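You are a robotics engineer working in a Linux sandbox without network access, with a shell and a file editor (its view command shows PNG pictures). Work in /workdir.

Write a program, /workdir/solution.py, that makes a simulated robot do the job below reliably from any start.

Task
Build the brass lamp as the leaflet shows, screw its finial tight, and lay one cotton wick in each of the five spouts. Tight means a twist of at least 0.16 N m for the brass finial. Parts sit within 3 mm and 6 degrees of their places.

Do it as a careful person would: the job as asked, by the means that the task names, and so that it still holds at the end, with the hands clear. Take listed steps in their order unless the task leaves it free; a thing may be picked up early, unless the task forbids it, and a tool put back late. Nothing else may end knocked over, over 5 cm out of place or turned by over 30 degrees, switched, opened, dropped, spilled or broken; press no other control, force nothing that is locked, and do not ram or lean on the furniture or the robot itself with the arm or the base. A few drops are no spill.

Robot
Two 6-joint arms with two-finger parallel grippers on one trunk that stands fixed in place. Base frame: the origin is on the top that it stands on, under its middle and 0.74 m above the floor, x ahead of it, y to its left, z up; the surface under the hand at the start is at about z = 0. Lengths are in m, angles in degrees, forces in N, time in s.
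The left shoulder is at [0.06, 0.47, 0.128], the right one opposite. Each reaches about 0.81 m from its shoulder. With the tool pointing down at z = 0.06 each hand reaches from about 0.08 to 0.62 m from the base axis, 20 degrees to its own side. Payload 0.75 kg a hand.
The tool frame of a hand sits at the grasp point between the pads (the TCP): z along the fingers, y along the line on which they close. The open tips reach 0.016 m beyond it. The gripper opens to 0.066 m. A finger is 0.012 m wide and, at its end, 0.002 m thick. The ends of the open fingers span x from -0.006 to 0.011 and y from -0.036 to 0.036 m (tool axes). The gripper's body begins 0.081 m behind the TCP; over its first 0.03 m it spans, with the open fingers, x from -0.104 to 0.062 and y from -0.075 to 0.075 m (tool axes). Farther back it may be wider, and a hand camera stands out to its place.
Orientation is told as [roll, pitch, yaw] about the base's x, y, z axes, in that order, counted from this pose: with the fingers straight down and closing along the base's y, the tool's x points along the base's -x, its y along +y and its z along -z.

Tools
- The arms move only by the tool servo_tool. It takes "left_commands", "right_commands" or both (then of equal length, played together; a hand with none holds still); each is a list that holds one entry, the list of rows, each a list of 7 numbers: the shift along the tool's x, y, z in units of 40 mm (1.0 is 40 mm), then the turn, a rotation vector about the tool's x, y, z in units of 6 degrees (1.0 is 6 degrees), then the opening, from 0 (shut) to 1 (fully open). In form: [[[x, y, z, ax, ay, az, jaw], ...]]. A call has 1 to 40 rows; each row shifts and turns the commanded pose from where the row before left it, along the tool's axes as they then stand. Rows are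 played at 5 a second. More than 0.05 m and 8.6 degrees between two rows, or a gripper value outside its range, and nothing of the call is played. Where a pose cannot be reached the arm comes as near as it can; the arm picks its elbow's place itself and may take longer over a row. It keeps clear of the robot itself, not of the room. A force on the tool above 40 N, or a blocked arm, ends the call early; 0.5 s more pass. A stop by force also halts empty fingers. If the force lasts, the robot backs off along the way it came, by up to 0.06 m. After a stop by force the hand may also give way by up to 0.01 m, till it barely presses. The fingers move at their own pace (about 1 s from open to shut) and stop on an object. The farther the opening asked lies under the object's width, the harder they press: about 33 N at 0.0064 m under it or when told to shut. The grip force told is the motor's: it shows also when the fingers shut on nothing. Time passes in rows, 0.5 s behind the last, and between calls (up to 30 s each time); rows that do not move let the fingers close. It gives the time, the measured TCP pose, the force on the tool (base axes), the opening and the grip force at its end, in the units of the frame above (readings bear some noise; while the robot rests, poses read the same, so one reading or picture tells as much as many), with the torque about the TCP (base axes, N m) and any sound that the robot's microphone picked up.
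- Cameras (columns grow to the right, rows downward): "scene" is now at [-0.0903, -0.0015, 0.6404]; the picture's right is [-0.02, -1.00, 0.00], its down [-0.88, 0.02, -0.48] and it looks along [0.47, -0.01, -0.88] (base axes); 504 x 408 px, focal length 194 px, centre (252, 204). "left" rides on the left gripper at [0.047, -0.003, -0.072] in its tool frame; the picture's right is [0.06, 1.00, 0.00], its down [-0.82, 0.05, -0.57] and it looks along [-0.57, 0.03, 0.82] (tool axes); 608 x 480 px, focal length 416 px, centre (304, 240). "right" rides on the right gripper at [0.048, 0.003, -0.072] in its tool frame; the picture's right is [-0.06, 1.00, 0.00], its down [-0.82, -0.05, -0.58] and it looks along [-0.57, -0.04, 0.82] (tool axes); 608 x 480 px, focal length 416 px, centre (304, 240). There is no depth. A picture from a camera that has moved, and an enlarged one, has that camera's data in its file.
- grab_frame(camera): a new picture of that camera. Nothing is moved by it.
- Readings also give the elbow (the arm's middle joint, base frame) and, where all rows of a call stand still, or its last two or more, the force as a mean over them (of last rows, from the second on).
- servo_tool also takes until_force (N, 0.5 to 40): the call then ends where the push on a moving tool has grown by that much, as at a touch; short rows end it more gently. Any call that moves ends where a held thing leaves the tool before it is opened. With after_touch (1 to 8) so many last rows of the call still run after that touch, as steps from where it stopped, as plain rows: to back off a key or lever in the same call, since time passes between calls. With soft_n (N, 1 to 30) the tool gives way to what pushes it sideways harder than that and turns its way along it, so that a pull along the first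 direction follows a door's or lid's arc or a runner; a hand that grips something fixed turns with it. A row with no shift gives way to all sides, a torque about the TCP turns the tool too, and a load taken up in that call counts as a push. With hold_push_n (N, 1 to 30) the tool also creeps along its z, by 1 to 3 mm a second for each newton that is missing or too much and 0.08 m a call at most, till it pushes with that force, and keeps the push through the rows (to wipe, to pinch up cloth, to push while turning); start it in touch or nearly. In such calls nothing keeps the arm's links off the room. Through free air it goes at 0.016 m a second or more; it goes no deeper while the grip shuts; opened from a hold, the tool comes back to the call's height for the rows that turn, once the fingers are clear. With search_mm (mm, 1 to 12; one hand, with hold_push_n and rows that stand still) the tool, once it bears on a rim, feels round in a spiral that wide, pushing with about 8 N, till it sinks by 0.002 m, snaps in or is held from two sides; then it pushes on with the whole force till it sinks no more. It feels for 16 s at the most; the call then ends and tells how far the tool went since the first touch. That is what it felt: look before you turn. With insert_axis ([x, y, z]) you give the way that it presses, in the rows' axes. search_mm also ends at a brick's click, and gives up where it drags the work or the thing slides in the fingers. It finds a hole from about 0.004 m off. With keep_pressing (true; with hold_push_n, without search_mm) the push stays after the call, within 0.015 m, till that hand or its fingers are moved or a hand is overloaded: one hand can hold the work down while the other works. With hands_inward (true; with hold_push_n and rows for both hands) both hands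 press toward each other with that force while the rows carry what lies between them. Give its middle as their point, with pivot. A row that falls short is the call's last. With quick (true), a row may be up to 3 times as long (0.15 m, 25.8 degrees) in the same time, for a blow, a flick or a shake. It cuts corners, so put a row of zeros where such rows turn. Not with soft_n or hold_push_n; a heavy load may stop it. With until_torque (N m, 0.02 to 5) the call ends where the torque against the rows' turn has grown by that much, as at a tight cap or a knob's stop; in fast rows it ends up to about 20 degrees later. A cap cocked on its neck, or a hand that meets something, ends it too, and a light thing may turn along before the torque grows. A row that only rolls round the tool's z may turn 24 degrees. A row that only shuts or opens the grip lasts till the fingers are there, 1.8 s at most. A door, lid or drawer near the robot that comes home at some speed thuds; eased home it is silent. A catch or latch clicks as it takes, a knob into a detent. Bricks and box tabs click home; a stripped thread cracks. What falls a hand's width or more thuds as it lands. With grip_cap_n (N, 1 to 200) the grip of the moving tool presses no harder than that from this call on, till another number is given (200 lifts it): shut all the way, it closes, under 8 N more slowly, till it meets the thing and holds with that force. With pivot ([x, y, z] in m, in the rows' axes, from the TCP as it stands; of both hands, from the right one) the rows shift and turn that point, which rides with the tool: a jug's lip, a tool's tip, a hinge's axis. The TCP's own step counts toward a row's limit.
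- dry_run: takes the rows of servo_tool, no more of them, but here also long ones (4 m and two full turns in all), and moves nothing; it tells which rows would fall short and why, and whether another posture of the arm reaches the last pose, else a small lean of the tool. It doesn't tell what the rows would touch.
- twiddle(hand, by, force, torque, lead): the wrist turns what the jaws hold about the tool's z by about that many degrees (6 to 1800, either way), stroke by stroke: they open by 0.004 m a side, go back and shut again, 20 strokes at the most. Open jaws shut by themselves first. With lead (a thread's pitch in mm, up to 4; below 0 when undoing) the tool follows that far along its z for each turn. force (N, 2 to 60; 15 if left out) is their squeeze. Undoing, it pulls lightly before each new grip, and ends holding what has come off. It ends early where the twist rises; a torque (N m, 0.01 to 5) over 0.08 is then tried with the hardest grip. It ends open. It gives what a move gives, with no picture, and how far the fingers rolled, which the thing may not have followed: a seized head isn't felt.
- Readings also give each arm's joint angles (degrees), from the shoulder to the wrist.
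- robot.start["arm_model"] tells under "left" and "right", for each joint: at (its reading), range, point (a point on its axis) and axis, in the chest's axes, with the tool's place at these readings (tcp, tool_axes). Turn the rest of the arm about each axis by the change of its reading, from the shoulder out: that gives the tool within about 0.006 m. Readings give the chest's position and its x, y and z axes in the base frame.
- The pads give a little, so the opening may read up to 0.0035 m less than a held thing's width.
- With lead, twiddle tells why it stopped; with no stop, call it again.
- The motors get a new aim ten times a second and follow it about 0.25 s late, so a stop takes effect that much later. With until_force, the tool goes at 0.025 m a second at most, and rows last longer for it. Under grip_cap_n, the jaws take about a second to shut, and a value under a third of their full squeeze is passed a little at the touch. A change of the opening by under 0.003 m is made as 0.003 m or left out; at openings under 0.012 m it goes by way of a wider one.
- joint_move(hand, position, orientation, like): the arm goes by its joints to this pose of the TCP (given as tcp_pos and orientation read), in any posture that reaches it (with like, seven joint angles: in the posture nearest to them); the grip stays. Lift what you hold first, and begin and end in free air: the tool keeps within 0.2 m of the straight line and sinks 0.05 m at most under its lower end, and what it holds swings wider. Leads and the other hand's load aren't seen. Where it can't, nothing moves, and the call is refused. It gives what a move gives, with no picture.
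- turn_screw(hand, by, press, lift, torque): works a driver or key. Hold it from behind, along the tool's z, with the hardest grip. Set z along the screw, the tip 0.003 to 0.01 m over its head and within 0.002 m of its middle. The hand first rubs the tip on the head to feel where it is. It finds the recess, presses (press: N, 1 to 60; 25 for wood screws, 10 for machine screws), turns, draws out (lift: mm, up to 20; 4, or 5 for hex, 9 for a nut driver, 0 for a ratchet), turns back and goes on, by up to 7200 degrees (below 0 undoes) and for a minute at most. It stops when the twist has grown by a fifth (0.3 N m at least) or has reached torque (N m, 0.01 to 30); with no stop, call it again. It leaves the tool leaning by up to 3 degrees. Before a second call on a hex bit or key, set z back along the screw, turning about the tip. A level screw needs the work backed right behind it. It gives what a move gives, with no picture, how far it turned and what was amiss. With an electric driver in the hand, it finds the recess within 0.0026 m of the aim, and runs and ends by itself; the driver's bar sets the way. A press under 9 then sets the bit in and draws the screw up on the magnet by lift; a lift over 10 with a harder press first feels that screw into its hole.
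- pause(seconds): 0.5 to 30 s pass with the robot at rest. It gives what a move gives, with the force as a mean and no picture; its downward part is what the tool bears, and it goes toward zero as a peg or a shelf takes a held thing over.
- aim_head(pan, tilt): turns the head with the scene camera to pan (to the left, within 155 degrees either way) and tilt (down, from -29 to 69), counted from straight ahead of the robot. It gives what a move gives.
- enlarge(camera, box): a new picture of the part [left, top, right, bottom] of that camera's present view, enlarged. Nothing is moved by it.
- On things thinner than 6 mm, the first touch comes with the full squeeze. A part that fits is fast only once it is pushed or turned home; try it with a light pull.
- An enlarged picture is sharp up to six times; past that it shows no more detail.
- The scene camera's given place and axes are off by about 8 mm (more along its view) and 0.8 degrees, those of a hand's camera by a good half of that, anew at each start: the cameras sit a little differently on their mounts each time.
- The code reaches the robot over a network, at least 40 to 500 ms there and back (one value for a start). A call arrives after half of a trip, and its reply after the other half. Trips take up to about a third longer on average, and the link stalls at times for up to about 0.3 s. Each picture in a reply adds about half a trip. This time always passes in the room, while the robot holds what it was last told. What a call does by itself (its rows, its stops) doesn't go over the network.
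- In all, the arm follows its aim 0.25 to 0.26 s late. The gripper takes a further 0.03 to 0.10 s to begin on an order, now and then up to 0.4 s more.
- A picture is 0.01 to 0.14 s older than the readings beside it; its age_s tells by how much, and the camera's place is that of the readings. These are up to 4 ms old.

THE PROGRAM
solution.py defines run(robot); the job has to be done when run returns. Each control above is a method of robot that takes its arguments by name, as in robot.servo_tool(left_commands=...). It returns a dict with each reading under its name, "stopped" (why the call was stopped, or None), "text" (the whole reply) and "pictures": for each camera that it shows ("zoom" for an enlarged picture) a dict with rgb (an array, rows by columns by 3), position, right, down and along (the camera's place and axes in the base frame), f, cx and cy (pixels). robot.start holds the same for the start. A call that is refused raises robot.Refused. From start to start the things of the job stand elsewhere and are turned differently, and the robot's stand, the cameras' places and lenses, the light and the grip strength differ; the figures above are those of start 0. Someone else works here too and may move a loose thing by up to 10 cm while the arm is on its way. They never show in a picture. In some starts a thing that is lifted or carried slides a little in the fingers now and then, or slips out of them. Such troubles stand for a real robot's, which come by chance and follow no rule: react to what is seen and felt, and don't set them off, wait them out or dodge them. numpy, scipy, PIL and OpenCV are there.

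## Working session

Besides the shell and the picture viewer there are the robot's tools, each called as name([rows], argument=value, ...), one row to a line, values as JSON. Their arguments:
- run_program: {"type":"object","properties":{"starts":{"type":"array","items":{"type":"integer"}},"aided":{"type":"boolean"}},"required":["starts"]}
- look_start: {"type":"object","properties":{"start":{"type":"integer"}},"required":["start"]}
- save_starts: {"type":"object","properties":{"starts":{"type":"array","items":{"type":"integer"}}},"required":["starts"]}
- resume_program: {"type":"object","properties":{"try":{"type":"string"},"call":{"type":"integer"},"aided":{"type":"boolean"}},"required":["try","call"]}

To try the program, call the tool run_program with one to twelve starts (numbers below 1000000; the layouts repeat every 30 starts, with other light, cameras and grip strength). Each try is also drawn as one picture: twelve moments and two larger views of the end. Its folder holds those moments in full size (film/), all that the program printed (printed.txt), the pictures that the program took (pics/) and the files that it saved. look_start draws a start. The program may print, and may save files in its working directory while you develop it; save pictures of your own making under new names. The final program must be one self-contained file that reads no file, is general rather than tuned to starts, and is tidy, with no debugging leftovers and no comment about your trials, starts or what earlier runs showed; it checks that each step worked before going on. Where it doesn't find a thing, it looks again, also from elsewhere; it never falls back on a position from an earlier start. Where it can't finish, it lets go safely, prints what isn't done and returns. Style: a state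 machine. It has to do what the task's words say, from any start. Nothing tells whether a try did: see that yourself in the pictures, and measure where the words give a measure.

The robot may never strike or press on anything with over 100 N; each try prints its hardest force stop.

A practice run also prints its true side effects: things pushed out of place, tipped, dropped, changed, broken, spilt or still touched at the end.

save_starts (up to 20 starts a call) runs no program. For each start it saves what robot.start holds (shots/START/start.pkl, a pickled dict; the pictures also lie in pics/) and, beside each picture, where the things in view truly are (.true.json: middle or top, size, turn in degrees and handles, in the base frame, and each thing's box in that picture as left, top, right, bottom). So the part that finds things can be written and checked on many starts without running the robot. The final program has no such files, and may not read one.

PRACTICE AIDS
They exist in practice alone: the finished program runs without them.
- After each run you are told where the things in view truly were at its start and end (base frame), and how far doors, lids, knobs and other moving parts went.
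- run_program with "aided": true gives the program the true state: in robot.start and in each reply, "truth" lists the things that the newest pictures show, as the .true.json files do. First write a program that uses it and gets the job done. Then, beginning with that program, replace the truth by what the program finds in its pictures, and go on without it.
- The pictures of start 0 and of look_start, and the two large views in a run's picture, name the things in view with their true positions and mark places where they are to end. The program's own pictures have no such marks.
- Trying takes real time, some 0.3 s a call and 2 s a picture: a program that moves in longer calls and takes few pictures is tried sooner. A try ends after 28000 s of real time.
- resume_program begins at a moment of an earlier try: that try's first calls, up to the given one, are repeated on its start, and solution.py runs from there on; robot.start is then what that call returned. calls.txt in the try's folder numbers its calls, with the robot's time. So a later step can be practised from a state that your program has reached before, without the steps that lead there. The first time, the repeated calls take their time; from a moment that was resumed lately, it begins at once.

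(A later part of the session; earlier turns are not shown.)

```bash
cd /workdir && cat src/i_job.py
```

```text
# ---------------------------------------------------------------------------- the job

class Estimate:
    """The uncertainty of a level offset or lean that is seen from one side at a time."""

    def __init__(self, doubt, noise):
        self.covariance, self.noise = np.diag([doubt, doubt, 0]) ** 2, noise

    def correction(self, aside, surprise):
        """What to add, when the value along aside was seen to be greater than thought by surprise."""
        gain = self.covariance @ aside / (aside @ self.covariance @ aside + self.noise ** 2)
        self.covariance = self.covariance - np.outer(gain, aside) @ self.covariance
        return gain * surprise

    def age(self):
        self.covariance = self.covariance + np.diag([1, 1, 0]) * (2 * self.noise) ** 2

    def worst(self):
        """The direction in which it is least known, and the doubt that way."""
        values, vectors = np.linalg.eigh(self.covariance)
        return vectors[:, 2] * np.sign(vectors[:, 2] @ heading(1.0)), math.sqrt(values[2])


class Job(Rig):
    """The state machine. Each state does one step, checks it and returns the next state."""
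    PATIENCE, INSPECTIONS, TIME_LIMIT = 7, 5, 2700
    HOVER = 5 * MM
    # Depths under the rod's tip at which a piece is checked on its way down.
    DEPTHS = np.array([6.5, 17.5, 29, 41, 55, 75, 100, 125, 150, 175, 200]) * MM
    # The finial seats after about six turns: it runs freely till the first angle and is home by the second.
    FREE_TURN, FULL_TURN, SHORT_STROKE = 1980 * DEG, 2700 * DEG, 45 * DEG

    def __init__(self, robot):
        super().__init__(robot)
        self.plan = self.placing = self.offset = self.lean = self.missing = None
        self.setbacks = self.detours = self.inspections = 0
        self.stroke, self.turned, self.twists = None, 0.0, []
        self.screwed = self.tight = self.dish_found = self.inspected = False

    def run(self, state):
        while state:
            snap(self, state.__name__)  # dev
            try:
                state = state()
            except (Setback, self.robot.Refused, ValueError) as setback:
                print("Setback:", setback)
                if isinstance(setback, ValueError): print(traceback.format_exc())  # dev
                self.setbacks += 1
                state = self.recover if self.setbacks < self.PATIENCE + 4 else None
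        self.report()

    @property
    def hopeless(self):
        time = max(arm.reply["time"] for arm in self.arms.values())
        return self.setbacks >= self.PATIENCE or time > self.TIME_LIMIT

    def note_progress(self):
        self.setbacks = self.detours = 0
        for arm in self.arms.values():
            arm.shunned.clear()

    def forget_heights(self):
        """What an arm has learnt about the rod's height holds only for the posture it had."""
        for arm in self.arms.values():
            arm.bias = flat(arm.bias)

    def finish(self):
        if self.world:
            self.clear_hands()
        return None

    def report(self):
        world = self.world
        undone = [f"the {shape.name} isn't on the lamp" for shape in SEATS if not (world and world.placed(shape))]
        if not self.tight:
            undone.append("the finial wasn't felt to be tight")
        empty = len(world.empty_seats()) if world and world.placed(DISH) else 5
        if empty or not self.inspected:
            undone.append(f"{empty} of the spouts have no wick in place" if empty else "the wicks aren't checked")
        print("Not done: " + "; ".join(undone) + "." if undone else "The lamp is built.")

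    # -------- getting to know the room

    def orient(self):
        """Finds the board and takes the hands out of the head camera's view."""
        self.world = World(self.find_board())
        for arm in self.arms.values():
            inward = unit(flat(arm.linkage.shoulder - arm.pose.p))
            arm.jump(arm.joints(arm.pose.shifted(0.025 * UP + 0.04 * inward)))
            self.park(arm)
        self.world = World(self.find_board())
        return self.survey

    def survey(self):
        """Finds the foot and all loose parts from the head."""
        world = self.world
        self.clear_hands()
        pictures = [self.look("scene", world.board.at([-0.03, y, BOARD_TOP]), 0.17) for y in (0, 0.18, -0.18)]
        self.find_foot(pictures[0])
        world.loose = [part for part in world.loose if part.in_dish]
        for shapes in ([DISH], [shape for shape in SEATS if shape is not DISH]):
            world.loose += recognise(pictures, [shape for shape in shapes if not world.placed(shape)], world,
                                     world.parts)
        for picture in pictures:
            self.note_wicks(picture)
        wicks = [part.middle for part in world.loose if part.shape is WICK]
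        if world.rails is None and wicks:
            world.rails = flat(world.on_board(np.median(wicks, 0)))
        for part in [world.foot] + world.loose:  # dev
            log("  ", part.shape.name, part.middle / MM, angle_between(part.pose.axis, UP) / DEG, part.score)  # dev
        return self.calibrate_arms

    def find_foot(self, picture):
        world = self.world
        if world.foot:
            screen = np.vstack([moved_balls(part.pose, part.shape.balls()) for part in world.built]
                               or np.zeros((1, 4)))
            prior = spread(np.array([10, 10, 0.3]) * MM, 0.2 * DEG)
            fit = fit_part(FOOT.outline, picture, world.foot.pose, prior, 12 * MM, screen)
            log("foot again", fit.support, fit.count, (fit.pose.p - world.foot.pose.p) / MM)  # dev
            if fit.support > 0.5:
                return world.move_lamp(fit.pose.p)
        found = recognise([picture], [FOOT], world)
        if not found:
            raise Setback("the lamp's foot isn't in sight")
        world.move_lamp(found[0].pose.p)

    def note_wicks(self, picture):
        for wick in find_wicks(picture, self.world):
            if all(norm(wick.middle - part.middle) > 0.008 for part in self.world.loose):
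                self.world.loose.append(wick)

    def calibrate_arms(self):
        for arm in self.arms.values():
            if not arm.calibrated:
                self.calibrate(arm)
                self.park(arm)
        self.world.stand = np.mean([arm.calibration.shift for arm in self.arms.values()], 0)
        self.room = 0.02
        return self.choose

    def search(self):
        """Looks for the missing part with the hands' cameras, all over the work area."""
        world, shape = self.world, self.missing
        for arm in self.arms.values():
            for x, y in ((0.05, 0.18), (-0.1, 0.2), (-0.16, 0.05), (0.1, 0.03), (0, 0.34)):
                goal = plan_view(world, arm, world.board.at([x, y * arm.side, 0]), (-25, -10), (0.26, 0.32))
                if goal is None:
                    continue
                arm.jaw = FULL_OPENING
                self.travel(arm, goal)
                picture = self.look(arm.name)
                if shape is WICK:
                    self.note_wicks(picture)
                else:
                    world.loose += recognise([picture], [shape], world, world.parts)
                if any(part.shape is shape for part in world.loose):
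                    return self.choose
            self.park(arm)
        if world.doubtful:
            print(f"The {shape.name} is nowhere else, so it is taken to be on the rod.")
            world.confirm()
            return self.choose
        self.setbacks += 2
        raise Setback(f"the {shape.name} is nowhere to be seen")

    # -------- choosing the next step

    def choose(self):
        """Finds the leaflet's next step and plans it."""
        world = self.world
        if self.hopeless:
            return self.finish
        shape = next((shape for shape in SEATS if not world.placed(shape)), WICK)
        parts = sorted((part for part in world.loose if part.shape is shape), key=lambda part: -part.middle[1])
        if shape is WICK:
            if not self.screwed:
                return self.reach_finial
            if not self.dish_found:
                return self.find_dish
            if not world.empty_seats() or not (parts or self.inspected):
                return self.inspect
        if not parts:
            self.missing = shape
            return self.search
        world.doubtful = None
        if shape is not WICK:
            self.forget_heights()
        ways = {WICK: self.wick_ways, FINIAL: self.finial_ways}.get(shape, self.piece_ways)
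        for self.plan, self.placing in itertools.chain(ways(*parts), self.clearing_ways(parts[0])):
            if self.plan:
                log("plan", shape.name, self.placing.__name__, self.plan.arm.name, self.plan.cost, "tilt", angle_between(self.plan.grip.axis, -UP) / DEG, "goal", (self.plan.goal.p - world.rod(SEATS.get(shape, 0))) / MM, np.degrees(self.plan.arm.joints(self.plan.start @ self.plan.grip)).round(), np.degrees(self.plan.arm.joints(self.plan.goal @ self.plan.grip)).round())  # dev
                return self.pick
        raise Setback(f"neither hand can take the {shape.name}")

    def piece_ways(self, part):
        """Straight to the rod, or else first to a place from which that can be done."""
        arms = self.arms.values()
        yield plan_threading(self.world, arms, part), self.thread
        yield plan_standing(self.world, arms, part), self.set_down
        yield plan_laying(self.world, arms, part), self.set_down

    def clearing_ways(self, part):
        """Moves a loose brass part that lies so close that it may be in the fingers' way."""
        world, arms = self.world, self.arms.values()
        surface = part.pose.apply(part.shape.rings().reshape(-1, 3))
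        gaps = {other: other.shape.distance(other.pose.inverse().apply(surface)).min()
                for other in world.loose if other is not part and other.shape is not WICK}
        for other in sorted(gaps, key=gaps.get):
            if gaps[other] < 0.04:
                yield plan_standing(world, arms, other), self.set_down
                yield plan_laying(world, arms, other), self.set_down

    def finial_ways(self, part):
        arms = self.arms.values()
        strokes = plan_strokes(self.world, arms, [part])
        for self.stroke in strokes[:4]:
            yield plan_screwing(self.world, self.stroke, part), self.start_finial
        for stroke in strokes[:1]:
            yield plan_standing(self.world, arms, part, stroke.arm), self.set_down
            yield plan_laying(self.world, arms, part, stroke.arm), self.set_down

    def wick_ways(self, *wicks):
        """A wick that lies amiss goes to the nearest spout; else the spouts are filled from the left."""
        world, arms = self.world, self.arms.values()
        for wick in wicks:
            if wick.in_dish:
                seat = min(world.empty_seats(), key=lambda seat: norm(seat.at(WICK.middle) - wick.middle))
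                yield plan_wick(world, arms, wick, seat), self.lay_wick
        wicks = [wick for wick in wicks if not wick.in_dish]
        seat = max(world.empty_seats(),
                   key=lambda seat: norm(seat.at(WICK.middle) - self.arms["right"].linkage.shoulder))
        for wick in wicks:
            yield plan_wick(world, arms, wick, seat), self.lay_wick
        taker = min(arms, key=lambda arm: norm(seat.at(WICK.middle) - arm.linkage.shoulder))
        for wick in wicks:
            yield plan_laying(world, arms, wick, taker), self.set_down

    # -------- taking and putting

    def pick(self):
        """Has a last look at the part from close by, grips it and lifts it."""
        plan, world = self.plan, self.world
        arm, part, shape = plan.arm, plan.part, plan.part.shape
        part.pose = plan.start
        arm.jaw = min(plan.opening, FULL_OPENING)
        self.travel(arm, arm.joints(backed_off(part.pose @ plan.grip)))
        part.pose = self.look_closely(arm, part)
        grasp, change = part.pose @ plan.grip, part.pose.minus(plan.start)
        if not part.in_dish and (norm(change[:3]) > 12 * MM or norm(change[3:]) > 10 * DEG):
            print(f"The {shape.name} lies otherwise than planned for.")
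            self.setbacks += 1
            return self.choose
        arm.glide(backed_off(grasp, 0.012), still=1)
        if arm.settle(grasp, np.array([1.6, 1.6, 1.2 if shape is WICK else 1.6]) * MM) > 3.5 * MM:
            arm.shunned.append(arm.q)
            raise Setback(f"the fingers don't get round the {shape.name}")
        arm.set_jaw(0.0, grip_cap_n=shape.squeeze)
        log("closed", arm.width / MM, plan.width / MM, arm.reply[arm.name + "_grip_force"])  # dev
        world.loose.remove(part)
        off_centre = arm.pose.inverse().at(grasp.at(FINGERTIP)) * Y
        arm.held = Part(shape, (arm.pose.inverse() @ part.pose).shifted(-off_centre))
        self.check_grip(arm)
        arm.glide(arm.pose.shifted(0.04 * UP))
        self.check_load(arm)
        return self.placing

    def look_closely(self, arm, part):
        """The pose of a loose part as this hand's camera finds it."""
        shape = part.shape
        if part.in_dish:
            self.sight_dish(arm, self.look(arm.name), part.middle)
            return part.pose.shifted(arm.bias)
        picture = self.look(arm.name, part.middle, max(shape.radius, shape.height / 2) + 0.015)
        if shape is WICK:
            for wick in find_wicks(picture, self.world):
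                log("close look", (wick.middle - part.middle) / MM, angle_between(wick.pose.axis, part.pose.axis) / DEG)  # dev
                axis = wick.pose.axis * np.sign(wick.pose.axis @ part.pose.axis)
                if norm(wick.middle - part.middle) < 0.01 and angle_between(axis, part.pose.axis) < 15 * DEG:
                    return Pose(wick.middle - axis * WICK.height / 2, swing(part.pose.axis, axis) @ part.pose.R)
        else:
            seen = fit_resting(shape, picture, part.pose, self.world, 5 * MM)
            log("close look", seen.score, seen.pose.minus(part.pose)[:3] / MM, seen.pose.minus(part.pose)[3:] / DEG)  # dev
            if seen.score > 0.5:
                return seen.pose
            others = [other for other in self.world.parts if other is not part]
            for seen in recognise([picture], [shape], self.world, others):
                if norm(seen.middle - part.middle) < 0.015:
                    return seen.pose
        arm.shunned.append(arm.joints(part.pose @ self.plan.grip))
        raise Setback(f"the {shape.name} isn't seen where it was")

    def check_grip(self, arm):
        if not 0.8 * self.plan.width - 2.5 * MM < arm.width < self.plan.width + 5 * MM:
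            raise Setback(f"the {arm.held.shape.name} isn't in the fingers as it should be")

    def check_load(self, arm):
        """Checks the grip, and sees how a brass part sits in the fingers now."""
        self.check_grip(arm)
        shape, pose = arm.held.shape, arm.load_pose
        if shape is WICK:
            return
< truncated lines 303-525 >
...he rod, till it is that angle from the given tool pose."""
        start = self.swung(arm, tool)
        count = math.ceil(abs(end - start) / (step or self.stroke.step) + 1)
        pace = np.minimum(np.minimum(np.arange(count) + 0.5, count - np.arange(count) - 0.5), 1)
        angles = start + (end - start) * np.cumsum(pace) / pace.sum()
        arm.follow(arm.joints(self.about_rod(arm, tool, angles)), quick=True, **options)

    def tell(self, arm, text):  # dev
        log("  ", text, ((arm.load_pose.p if arm.held else arm.pose.at(FINGERTIP)) - self.world.rod(ROD_TOP) - arm.bias) / MM, arm.reply[arm.name + "_contact_force"], arm.reply[arm.name + "_moment"], "w %.1f" % (arm.width / MM), true_of(arm.reply, "finial"), true_of(arm.reply, "foot"))  # dev
  # dev
    def take_thread(self, arm):
        """Presses the finial on the rod, turns it on and tells whether it then resists a light pull."""
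        arm.glide(self.over_rod(arm, THREAD_START - 2 * MM), 0.003, still=1, touching=True)
        self.tell(arm, "pressed")  # dev
        for _ in range(3):
            if not self.wiggle(arm):
                break
        pressed = self.over_rod(arm, arm.load_height - 2.5 * MM)
        self.swing_round(arm, pressed, -self.stroke.half, touching=True)
        self.tell(arm, "turned on")  # dev
        seated = arm.pose
        arm.glide(seated.shifted(5 * MM * UP), 0.002, still=1, touching=True)
        self.tell(arm, "pulled")  # dev
        self.check_grip(arm)
        if arm.pose.p[2] < seated.p[2] + 2 * MM:
            arm.bias = arm.bias + (arm.load_height - THREAD_START + PITCH / 2) * UP
            arm.glide(seated, 0.003, touching=True)
            return True
        self.lift_to(arm, ROD_TOP + 0.012)
        self.swing_round(arm, pressed.shifted((arm.pose.p - pressed.p) * UP), 0, still=1)
        self.check_load(arm)
        return False

    def start_finial(self):
        """Sets the finial on the rod's tip and turns it till the thread holds it."""
        world, arm, half = self.world, self.plan.arm, self.stroke.half
        sweep = self.about_rod(arm, self.plan.goal @ self.plan.grip, np.linspace(-half, half, 9))
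        self.present(arm)
        for _ in range(4):
            self.line_up(arm, [sweep[k] for k in range(9)])
            if self.take_thread(arm):
                break
        else:
            raise Setback("the finial doesn't take the thread")
        world.built.append(Part(FINIAL, Pose.upright(world.rod(THREAD_START))))
        arm.held, self.turned = None, half
        arm.set_jaw(2 * FINIAL.radius + FINIAL.play, 2)
        self.note_progress()
        return self.screw

    def reach_finial(self):
        """Brings an open hand round the finial that sits on the rod."""
        world, finial = self.world, self.world.placed(FINIAL)
        for self.stroke in plan_strokes(world, self.arms.values(), [finial]):
            arm = self.stroke.arm
            self.park(self.other(arm))
            arm.jaw, self.twists = FULL_OPENING, []
            self.travel(arm, arm.joints(self.stroke.tool(finial.pose.p + arm.bias)), 0.02)
            self.sight_finial(arm)
            arm.set_jaw(2 * FINIAL.radius + FINIAL.play)
            return self.screw
        raise Setback("neither hand can turn the finial")

    def sight_finial(self, arm):
        """Follows the lamp, which may creep while the finial is turned, by this hand's view of it."""
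        world, finial = self.world, self.world.placed(FINIAL)
        picture = self.look(arm.name, finial.middle + arm.bias, 0.04)
        pose = finial.pose.shifted(arm.bias)
        fit = fit_part(FINIAL.stacked_outline, picture, pose, spread(np.array([2, 2, 0.7]) * MM, 0.3 * DEG),
                       4 * MM, self.hand_screen(arm))
        log("  finial seen", fit.support, fit.count, (fit.pose.p - pose.p) / MM, "z %.1f" % (finial.pose.p[2] / MM), world.rod(0) / MM)  # dev
        keep(picture=picture, shape=FINIAL.name, pose=pose, fit=fit.pose, screen=self.hand_screen(arm), kind="finial")  # dev
        if fit.support > 0.35:
            world.move_lamp(world.foot.pose.p + 0.6 * (fit.pose.p - pose.p))

    def twist_has_risen(self):
        """Whether the last short strokes met clearly more twist than the free ones before them."""
        excess = np.array(self.twists[:1:-1]) - np.median(self.twists[:3])
        return np.sum(excess * np.cumprod(excess > 0.05)) > 0.25

    def screw(self):
        """One stroke: the open fingers swing back, shut on the finial and turn it on.

        Near the seat the strokes are short and alike, so that a rise in their twist stands out.
        """
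        world, stroke = self.world, self.stroke
        arm, finial = stroke.arm, world.placed(FINIAL)
        near = self.turned > self.FREE_TURN - self.SHORT_STROKE
        half = min(stroke.half, (self.SHORT_STROKE if near else self.FREE_TURN - self.turned) / 2)
        self.sight_finial(arm)
        tool = stroke.tool(finial.pose.p + arm.bias)
        self.swing_round(arm, tool, half, still=1)
        arm.set_jaw(0.0)
        self.tell(arm, "closed")  # dev
        if abs(arm.width - 2 * FINIAL.radius) > 4 * MM:
            raise Setback("the finial isn't between the fingers")
        try:
            self.swing_round(arm, tool, -half, 10 * DEG if near else None, touching=True)
        finally:
            self.turned += half - self.swung(arm, tool)
        self.tell(arm, "turned %.0f" % (self.turned / DEG))  # dev
        if near:
            self.twists.append(arm.reply[arm.name + "_moment"][2])
            self.tight = self.twist_has_risen()
        height = THREAD_START - PITCH * self.turned / (2 * math.pi)
        finial.pose = Pose.upright(world.rod(max(height, SEATS[FINIAL])))
        self.screwed = self.tight or self.turned > self.FULL_TURN
        arm.set_jaw(FULL_OPENING if self.screwed else 2 * FINIAL.radius + FINIAL.play, 2)
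        if not self.screwed:
            return self.screw
        log("twists", self.twists, self.tight)  # dev
        self.draw_back(arm, 0.06)
        self.note_progress()
        return self.choose

    # -------- the wicks

    def find_dish(self):
        """Finds from the head where the lamp stands now and how the dish is turned on it."""
        world, dish = self.world, self.world.placed(DISH)
        self.clear_hands()
        self.forget_heights()
        self.find_foot(self.look("scene", world.foot.middle, 0.12))
        picture = self.look("scene", dish.middle + 0.015 * UP, 0.085)
        prior = spread(np.array([3, 3, 2]) * MM, np.array([0.7, 0.7, 5]) * DEG)
        fits = [fit_part(DISH.outline, picture, dish.pose @ Pose.upright(np.zeros(3), yaw * DEG), prior, 4 * MM,
                         self.finial_screen()) for yaw in range(-36, 36, 6)]
        fit = max(fits, key=lambda fit: fit.support)
        log("dish from the head", np.array([f.support for f in fits]), fit.pose.minus(dish.pose)[:3] / MM, fit.pose.minus(dish.pose)[3:] / DEG)  # dev
        keep(picture=picture, shape=DISH.name, pose=dish.pose, fit=fit.pose, kind="headdish")  # dev
        if fit.support < 0.35:
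            raise Setback("the dish isn't seen well enough")
        dish.pose = Pose(dish.pose.p, swing(fit.pose.axis, UP) @ fit.pose.R)
        self.dish_found = True
        return self.choose

    def finial_screen(self):
        return moved_balls(self.world.placed(FINIAL).pose, FINIAL.balls())

    def fit_dish(self, arm, picture, shift, yaw):
        """The dish in a hand's picture, thought to be that near its expected place and turn."""
        pose = self.world.placed(DISH).pose.shifted(arm.bias)
        prior = spread(shift * np.array([1, 1, 0.6]), np.array([0.4 * DEG, 0.4 * DEG, yaw]))
        screen = np.vstack([self.hand_screen(arm), self.finial_screen()])
        fit = fit_part(DISH.bowl_outline, picture, pose, prior, 2 * shift, screen)
        log("dish", fit.support, fit.count, fit.pose.minus(pose)[:3] / MM, fit.pose.minus(pose)[3:] / DEG, arm.bias / MM)  # dev
        keep(picture=picture, shape=DISH.name, pose=pose, fit=fit.pose, screen=screen, kind="dish", wick=arm.held and arm.load_pose)  # dev
        return fit

    def sight_dish(self, arm, picture, point):
        """Corrects where this arm finds a point of the dish by its camera's view of the rim."""
        fit = self.fit_dish(arm, picture, 1.5 * MM, 1 * DEG)
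        shift = (fit.pose @ self.world.placed(DISH).pose.inverse()).at(point) - point - arm.bias
        if fit.support > 0.4 and fit.count > 12 and norm(shift) < 6 * MM:
            arm.bias = arm.bias + shift

    def lay_wick(self):
        """Lines the held wick up with its spout and lets it go just above it."""
        plan, world, arm = self.plan, self.world, self.plan.arm
        self.carry(arm, (plan.goal @ plan.grip).shifted(0.04 * UP + arm.bias))
        picture = self.look(arm.name)
        self.sight_dish(arm, picture, plan.goal.at(WICK.middle))
        fit = fit_held_wick(picture, arm.load_pose, self.finial_screen())
        log("held wick", fit.support, fit.count, (fit.pose.p - arm.load_pose.p) @ fit.pose.R / MM)  # dev
        if fit.count >= 14 and fit.support > 0.45 + norm(fit.pose.p - arm.load_pose.p) / 0.015:
            arm.held.pose = arm.pose.inverse() @ fit.pose
        tool = plan.goal.shifted(arm.bias) @ arm.held.pose.inverse()
        if (arm.settle(tool.shifted(8 * MM * UP), 2 * MM, tries=5) > 5 * MM
                or arm.settle(tool, np.array([0.9, 0.9, 1.2]) * MM) > 4 * MM):
            raise Setback("the wick doesn't get into its spout")
        self.check_grip(arm)
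        self.look(arm.name)  # dev
        world.built.append(Part(WICK, plan.goal))
        self.inspected = False
        self.let_go(arm)
        self.note_progress()
        return self.choose

    def view_wicks(self):
        """The wicks in the dish as a hand sees them from above, trying the other hand if some are missing."""
        world, dish = self.world, self.world.placed(DISH)
        views = [(arm, plan_view(world, arm, dish.middle, (-40, -35, -30), (0.25, 0.27), 0.0))
                 for arm in self.arms.values()]
        best = None
        for arm, goal in sorted((view for view in views if view[1] is not None),
                                key=lambda view: posture_cost(*view)):
            self.park(self.other(arm))
            arm.jaw = FULL_OPENING
            self.travel(arm, goal)
            picture = self.look(arm.name, dish.middle + arm.bias, 0.085)
            fit = self.fit_dish(arm, picture, 4 * MM, 3 * DEG)
            if fit.support > 0.4:
                wicks = [Part(WICK, dish.pose @ pose) for pose in wicks_in_dish(picture, fit.pose)]
                best = max(wicks, best or [], key=len)
                if len(best) >= 5:
                    break
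        if best is None:
            raise Setback("the dish isn't seen from above")
        return best

    def inspect(self):
        """Checks that each wick lies in its spout; those that don't count as loose again."""
        world = self.world
        self.inspections += 1
        wicks, seats = self.view_wicks(), world.placed(DISH).pose @ WICK_SEATS
        world.built = [part for part in world.built if part.shape is not WICK]
        world.loose = [part for part in world.loose if not part.in_dish]
        for wick in wicks:
            seat = seats[np.argmin(norm(seats.at(WICK.middle) - wick.middle))]
            log("  wick off", (wick.middle - seat.at(WICK.middle)) @ seat.R / MM, angle_between(wick.pose.axis, seat.axis) / DEG)  # dev
            fits = (norm(wick.middle - seat.at(WICK.middle)) < 2.25 * MM
                    and angle_between(wick.pose.axis, seat.axis) < 4.5 * DEG)
            (world.built if fits else world.loose).append(wick)
        self.inspected = True
        if not world.empty_seats() or self.inspections >= self.INSPECTIONS:
            return self.finish
        return self.choose if len(wicks) >= 5 else self.survey

    # -------- setbacks

    def recover(self):
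        """Gets the hands empty and clear, and starts again from a new look."""
        world = self.world
        self.dish_found = self.inspected = False
        for arm in self.arms.values():
            arm.read(self.robot.pause(seconds=0.5))
            if arm.held and arm.width < 1.5 * MM:
                self.note_loss(arm)
            arm.regain_track()
            if arm.held:
                return self.put_back if self.setbacks < self.PATIENCE + 2 else self.lower_load
            if arm.jaw == 0:
                arm.set_jaw(min(arm.width + 0.014, FULL_OPENING), 2)
            if world and world.gaps(arm_balls(arm, arm.q, arm.width)).min() < 0.015:
                self.draw_back(arm, 0.04)
        if self.hopeless:
            return self.finish
        if not world:
            return self.orient
        world.loose = [part for part in world.loose if not part.in_dish]
        return self.check_rod if world.doubtful else self.survey

    def on_rod_line(self, arm):
        return norm(flat(arm.load_pose.p - self.world.rod(0))) < 0.015

    def note_loss(self, arm):
        """The held part has slipped out; over the rod it may have slid down it."""
        shape = arm.held.shape
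        if self.on_rod_line(arm) and shape is not WICK:
            axes = swing(arm.load_pose.axis, UP) @ arm.load_pose.R
            height = THREAD_START if shape is FINIAL else SEATS[shape]
            self.world.doubtful = Part(shape, Pose(self.world.rod(height), axes))
        arm.held = None

    def put_back(self):
        """Takes the held part off the rod and back to where it came from."""
        plan, world, arm = self.plan, self.world, self.plan.arm
        if self.on_rod_line(arm) and arm.load_height < ROD_TOP + 0.015:
            arm.glide(arm.pose.shifted((ROD_TOP + 0.02 - arm.load_height) * UP), 0.006, touching=True)
        arm.shunned.append(arm.joints(plan.goal @ plan.grip))
        tool = plan.part.pose @ plan.grip
        if norm(arm.pose.p - tool.p) > 0.05:
            self.travel(arm, arm.joints(tool.shifted(0.04 * UP)), 0.03)
        sunk = -world.ground_distance((tool @ arm.held.pose).apply(arm.held.shape.rings().reshape(-1, 3))).min()
        arm.glide(tool.shifted(max(sunk, 0) * UP), 0.005, touching=True)
        self.let_go(arm)
        return self.recover

    def lower_load(self):
        """As a last resort, lowers the held part till something is about to touch, and lets it go."""
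        arm = self.plan.arm
        path = arm.joints(arm.pose.shifted(-np.outer(np.arange(0.003, 0.4, 0.003), UP)))
        path = path[np.cumprod(arm.linkage.allows(path)) > 0]
        if len(path):
            gaps = self.world.gaps(arm_balls(arm, path, arm.width, arm.held)).min((0, 2))
            path = path[np.cumprod(gaps > -arm.held.shape.radius / 4) > 0]
        if len(path):
            arm.follow(arm.timed(path, 0.008), touching=True)
        self.let_go(arm)
        return self.recover


def run(robot):
    job = Job(robot)
    job.run(job.orient)
```

```bash
cd /workdir && sed -n 295,530p src/i_job.py
```

```text
            raise Setback(f"the {arm.held.shape.name} isn't in the fingers as it should be")

    def check_load(self, arm):
        """Checks the grip, and sees how a brass part sits in the fingers now."""
        self.check_grip(arm)
        shape, pose = arm.held.shape, arm.load_pose
        if shape is WICK:
            return
        picture = self.look(arm.name, pose.at(shape.middle), max(shape.radius, shape.height / 2) + 0.015)
        fits = [fit_part(shape.outline, picture, pose, spread(search * MM, 2 * search * DEG), 1.5 * search * MM,
                         self.hand_screen(arm)) for search in (2, 6)]
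        swung = angle_between(fits[1].pose.axis, pose.axis)
        fit = fits[int(fits[1].support > fits[0].support + 0.08 + 0.3 * swung)]
        twist = fit.pose.minus(pose)  # dev
        log("in hand", "%.2f %.2f" % (fits[0].support, fits[1].support), fit.count, twist[:3] @ arm.pose.R / MM, twist[3:] @ arm.pose.R / DEG, arm.width / MM)  # dev
        keep(picture=picture, shape=shape.name, pose=arm.load_pose, fit=fit.pose, screen=self.hand_screen(arm), kind="load")  # dev
        if fit.support > 0.35 + 0.3 * angle_between(fit.pose.axis, pose.axis):
            arm.held.pose = arm.pose.inverse() @ fit.pose

    def carry(self, arm, tool):
        self.travel(arm, arm.joints(tool), 0.03)
        self.check_load(arm)

    def let_go(self, arm):
        shape = arm.held.shape
        arm.set_jaw(min(max(self.plan.width, arm.width) + shape.play, FULL_OPENING), 2)
        arm.held = None
        self.draw_back(arm, shape.withdrawal)

    def draw_back(self, arm, distance):
        """Draws the fingers back by that distance, or as far as the arm can."""
        path = arm.joints(backed_off(arm.pose, distance * np.linspace(0.1, 1, 10)[:, None]))
        path = path[np.cumprod(arm.linkage.allows(path)) > 0]
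        if len(path):
            arm.follow(arm.timed(path, 0.015))

    def set_down(self):
        """Puts the held part on the board."""
        plan, world, arm = self.plan, self.world, self.plan.arm
        shape = arm.held.shape
        self.carry(arm, (plan.goal @ plan.grip).shifted(0.04 * UP))
        now = arm.load_pose
        goal = Pose(plan.goal.p, swing(now.axis, plan.goal.axis) @ now.R)
        tool = goal @ arm.held.pose.inverse()
        arm.glide(tool.shifted(0.006 * UP), still=1)
        arm.glide(tool.shifted(-1.5 * MM * UP), 0.003, still=1, touching=True)
        self.let_go(arm)
        world.loose.append(Part(shape, goal))
        self.detours += 1
        if self.detours > 3:
            raise Setback(f"the {shape.name} is still awkward to take")
        return self.choose

    # -------- lining up with the rod

    def over_rod(self, arm, height, aside=0.0):
        """The tool's pose that has the held part upright on the rod's line, its foot at that height."""
        now = arm.load_pose
        if angle_between(now.axis, UP) > 30 * DEG:
            raise Setback(f"the {arm.held.shape.name} has swung in the fingers")
        place = Pose(self.world.rod(height) + arm.bias + aside, swing(now.axis, UP) @ now.R)
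        return place @ arm.held.pose.inverse()

    def hover(self, arm, height, tolerance=0.7 * MM):
        tolerances = np.array([tolerance, tolerance, 3 * MM])
        if arm.settle(self.over_rod(arm, height), tolerances, arm.held.pose.p, tries=5) > 7 * MM:
            raise Setback(f"the {arm.held.shape.name} doesn't get over the rod")

    def take_watch(self, arm, later, wanted):
        """Moves the other hand to where it sees the held part and the rod's tip."""
        watcher, held = self.other(arm), arm.held
        slopes = (8, 16) if self.world.placed(DISH) else (-7, 0) if held.shape is DISH else (-7, 0, 8)
        goal = plan_watching(self.world, watcher, slopes, arm.load_pose.apply(held.shape.rings(12).reshape(-1, 3)),
                             arm_balls(arm, arm.q, arm.width, held), later, self.hand_screen(arm), wanted)
        watcher.jaw = FULL_OPENING
        self.travel(watcher, goal)

    def sight_load(self, arm, watcher):
        """Corrects the rod's place and the held part's lean by one camera's view of both."""
        world, shape = self.world, arm.held.shape
        lowest = max(ROD_TOP - 0.035, SEATS[shape] + (13 if shape is SLEEVE else 1) * MM)
        highest = arm.load_height + min(shape.height, 0.045)
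        picture = self.look(watcher.name, world.rod((lowest + highest) / 2),
                            max((highest - lowest) / 2, shape.radius * 0.9) + 0.008)
        pose, rod, screen = arm.load_pose, world.rod(0) + watcher.bias, self.hand_screen(*{arm, watcher})
        rises = np.array([0] if watcher is arm else [0, 6, -6, 11, -11]) * MM
        fit = fit_carried(shape, picture, pose.shifted(watcher.bias - arm.bias), rises, screen)
        eye = fit.pose.inverse().at(picture.pose.p)
        covered = shape.radius * max(eye[2] - ROD_TOP + fit.pose.p[2], 0) / norm(eye[:2])
        aside, offset, strength = rod_offset(
            picture, rod, (lowest, min(ROD_TOP - 2 * MM, fit.pose.p[2] - covered - MM)), 5 * MM, screen)
        miss = (fit.pose.p - rod) @ aside - offset
        log("  sight", watcher.name, "sup %.2f n %d" % (fit.support, fit.count), "rod %.2f %.3f" % (offset / MM, strength), "miss %.2f (model %.2f) lean %.1f (%.1f)" % (miss / MM, (pose.p - world.rod(0) - arm.bias) @ aside / MM, fit.pose.axis @ aside / DEG, pose.axis @ aside / DEG), "dz %.1f" % ((fit.pose.p[2] - arm.load_height) / MM), aside[:2])  # dev
        keep(picture=picture, shape=shape.name, pose=pose, fit=fit.pose, rod=rod, screen=screen, kind="sight")  # dev
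        if fit.support < 0.3 or fit.count < 20 or strength < 0.05:
            if watcher is not arm:
                watcher.shunned.append(watcher.q)
            return
        arm.bias = arm.bias - self.offset.correction(aside, miss - (pose.p - world.rod(0) - arm.bias) @ aside)
        if watcher is not arm:
            watcher.bias = watcher.bias + offset * aside
            arm.bias = arm.bias - 0.7 * ramp(fit.support, 0.35, 0.55) * (fit.pose.p[2] - arm.load_height) * UP
            axis = pose.axis + self.lean.correction(aside, (fit.pose.axis - pose.axis) @ aside)
            arm.held.pose = arm.pose.inverse() @ Pose(pose.p, swing(pose.axis, axis) @ pose.R)

    def present(self, arm):
        goal = self.plan.goal @ self.plan.grip
        self.carry(arm, goal.shifted((ROD_TOP + 0.02 - self.plan.goal.p[2]) * UP + arm.bias))

    def line_up(self, arm, tools):
        """Holds the part just over the rod, lined up from two sides, with the way to these tool poses free."""
        watcher, opening = self.other(arm), min(arm.width + arm.held.shape.play, FULL_OPENING)
        later = np.vstack([arm_balls(arm, arm.joints(tool), opening, arm.held) for tool in tools])
        self.offset, self.lean = Estimate(3 * MM, 0.25 * MM), Estimate(2 * DEG, 0.4 * DEG)
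        self.hover(arm, ROD_TOP + 0.011, tolerance=2 * MM)
        if arm.held.shape is not DISH and norm(flat(arm.calibration.camera(arm.q).p - arm.load_pose.p)) > 0.022:
            self.sight_load(arm, arm)
        for _ in range(4):
            direction, doubt = self.offset.worst()
            if doubt < 0.75 * MM:
                break
            self.take_watch(arm, later, direction * (np.trace(self.offset.covariance) < 1.9 * doubt ** 2))
            self.sight_load(arm, watcher)
        if self.offset.worst()[1] > 2.5 * MM:
            raise Setback(f"the {arm.held.shape.name} and the rod aren't seen well enough")
        log("aligned", arm.bias / MM, self.offset.worst(), "lean", arm.load_pose.axis[:2] / DEG)  # dev
        if in_the_way(watcher, watcher.q, later):
            self.park(watcher)
        self.hover(arm, ROD_TOP + self.HOVER)

    def wiggle(self, arm):
        """Presses the caught part down lightly and tugs it to one side after another; tells if it gave."""
        caught = arm.load_height
        sides = self.random.uniform(0, 2 * math.pi) + 0.8 * math.pi * np.repeat(np.arange(5), 2)
        tugs = np.vstack([2.5 * MM * heading(sides), np.zeros(3)])
        arm.follow(arm.joints(self.over_rod(arm, caught - 4.5 * MM, tugs)), still=1, touching=True)
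        log("  wiggled", (arm.load_pose.p - self.world.rod(ROD_TOP) - arm.bias) / MM, "from %.1f" % ((caught - ROD_TOP) / MM))  # dev
        if caught > ROD_TOP - 4 * MM:
            self.check_load(arm)
        return arm.load_height < caught - 2 * MM

    def lift_to(self, arm, height):
        arm.glide(arm.pose.shifted(max(height - arm.load_height, MM) * UP), 0.005, touching=True)
        self.check_grip(arm)

    # -------- the pieces on the rod

    def feel_down(self, arm, lowest):
        """Lowers the piece step by step, and tells whether it has got far enough to be let go."""
        catches = 0
        while arm.load_height > lowest + 4 * MM:
            depth = self.DEPTHS[self.DEPTHS > ROD_TOP - arm.load_height + 3 * MM][0]
            height = max(lowest, ROD_TOP - depth)
            arm.glide(self.over_rod(arm, height), 0.003 if depth < 0.05 else 0.006, still=1, touching=True)
            self.check_grip(arm)
            log("  down to %.1f" % ((height - ROD_TOP) / MM), (arm.load_pose.p - self.world.rod(height) - arm.bias) / MM, arm.reply[arm.name + "_contact_force"])  # dev
            if arm.load_height < max(height + 3 * MM, lowest + 4 * MM) or self.wiggle(arm):
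                continue
            catches, at_tip = catches + 1, arm.load_height > ROD_TOP - 4 * MM
            if catches == 3:
                return arm.load_height < ROD_TOP - THREAD_LENGTH - 4 * MM
            if at_tip:
                self.offset.age()
                self.sight_load(arm, self.other(arm))
            height = arm.load_height + self.HOVER
            self.lift_to(arm, height)
            if at_tip:
                self.hover(arm, height)
        return True

    def thread(self):
        """Lowers the held piece over the rod to its seat."""
        plan, world, arm = self.plan, self.world, self.plan.arm
        shape, low = arm.held.shape, plan.goal @ plan.grip
        way = [low.shifted(rise * UP) for rise in np.arange(0, ROD_TOP - plan.goal.p[2], 0.025)]
        self.present(arm)
        for _ in range(3):
            self.line_up(arm, way + [backed_off(low)])
            if self.feel_down(arm, plan.goal.p[2] - min(arm.bias[2], 0)):
                break
            self.lift_to(arm, ROD_TOP + 0.012)
            self.check_load(arm)
        else:
            raise Setback(f"the {shape.name} doesn't go down the rod")
        axes = swing(arm.load_pose.axis, UP) @ arm.load_pose.R
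        world.doubtful = Part(shape, Pose(world.rod(SEATS[shape]), axes))
        self.let_go(arm)
        self.forget_heights()
        return self.choose if self.confirm_seated(arm) else self.check_rod

    def confirm_seated(self, arm):
        """Counts the doubtful part as built in if this hand's camera sees it on its seat."""
        world, part = self.world, self.world.doubtful
        pose = part.pose.shifted(arm.bias)
        picture = self.look(arm.name, part.middle, max(part.shape.radius, part.shape.height / 2) + 0.02)
        fit = fit_part(part.shape.stacked_outline, picture, pose, spread(np.array([1.5, 1.5, 3]) * MM, 1 * DEG),
                       4 * MM, self.hand_screen(arm))
        log("seated", fit.support, fit.count, (fit.pose.p - pose.p) / MM)  # dev
        keep(picture=picture, shape=part.shape.name, pose=part.pose, fit=fit.pose, screen=self.hand_screen(arm), kind="seated")  # dev
        if fit.support < 0.36 or fit.count < 20 or norm(fit.pose.p - pose.p) > 6 * MM:
            return False
        world.confirm()
        self.note_progress()
        return True

    def check_rod(self):
        """Looks from the side at whether the doubtful part sits on the rod."""
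        world = self.world
        for arm in sorted(self.arms.values(), key=lambda arm: arm is self.plan.arm):
            goal = plan_view(world, arm, world.doubtful.middle, (15, 25, 35), (0.18, 0.23))
            if goal is not None:
                self.park(self.other(arm))
                arm.jaw = FULL_OPENING
                self.travel(arm, goal)
                if self.confirm_seated(arm):
                    break
        return self.survey

    # -------- the finial

    def about_rod(self, arm, tool, angles):
        centre = Pose(self.world.rod(0) + arm.bias, np.eye(3))
        return centre @ Pose.upright(np.zeros(3), angles) @ centre.inverse() @ tool

    @staticmethod
    def swung(arm, tool):
        """How far the hand is turned about the vertical from that tool pose."""
        return wrap(math.atan2(*arm.pose.R[1::-1, 1]) - math.atan2(*tool.R[1::-1, 1]))

    def swing_round(self, arm, tool, end, step=None, **options):
        """Swings the hand about the rod, till it is that angle from the given tool pose."""
        start = self.swung(arm, tool)
        count = math.ceil(abs(end - start) / (step or self.stroke.step) + 1)
        pace = np.minimum(np.minimum(np.arange(count) + 0.5, count - np.arange(count) - 0.5), 1)
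        angles = start + (end - start) * np.cumsum(pace) / pace.sum()
        arm.follow(arm.joints(self.about_rod(arm, tool, angles)), quick=True, **options)
```

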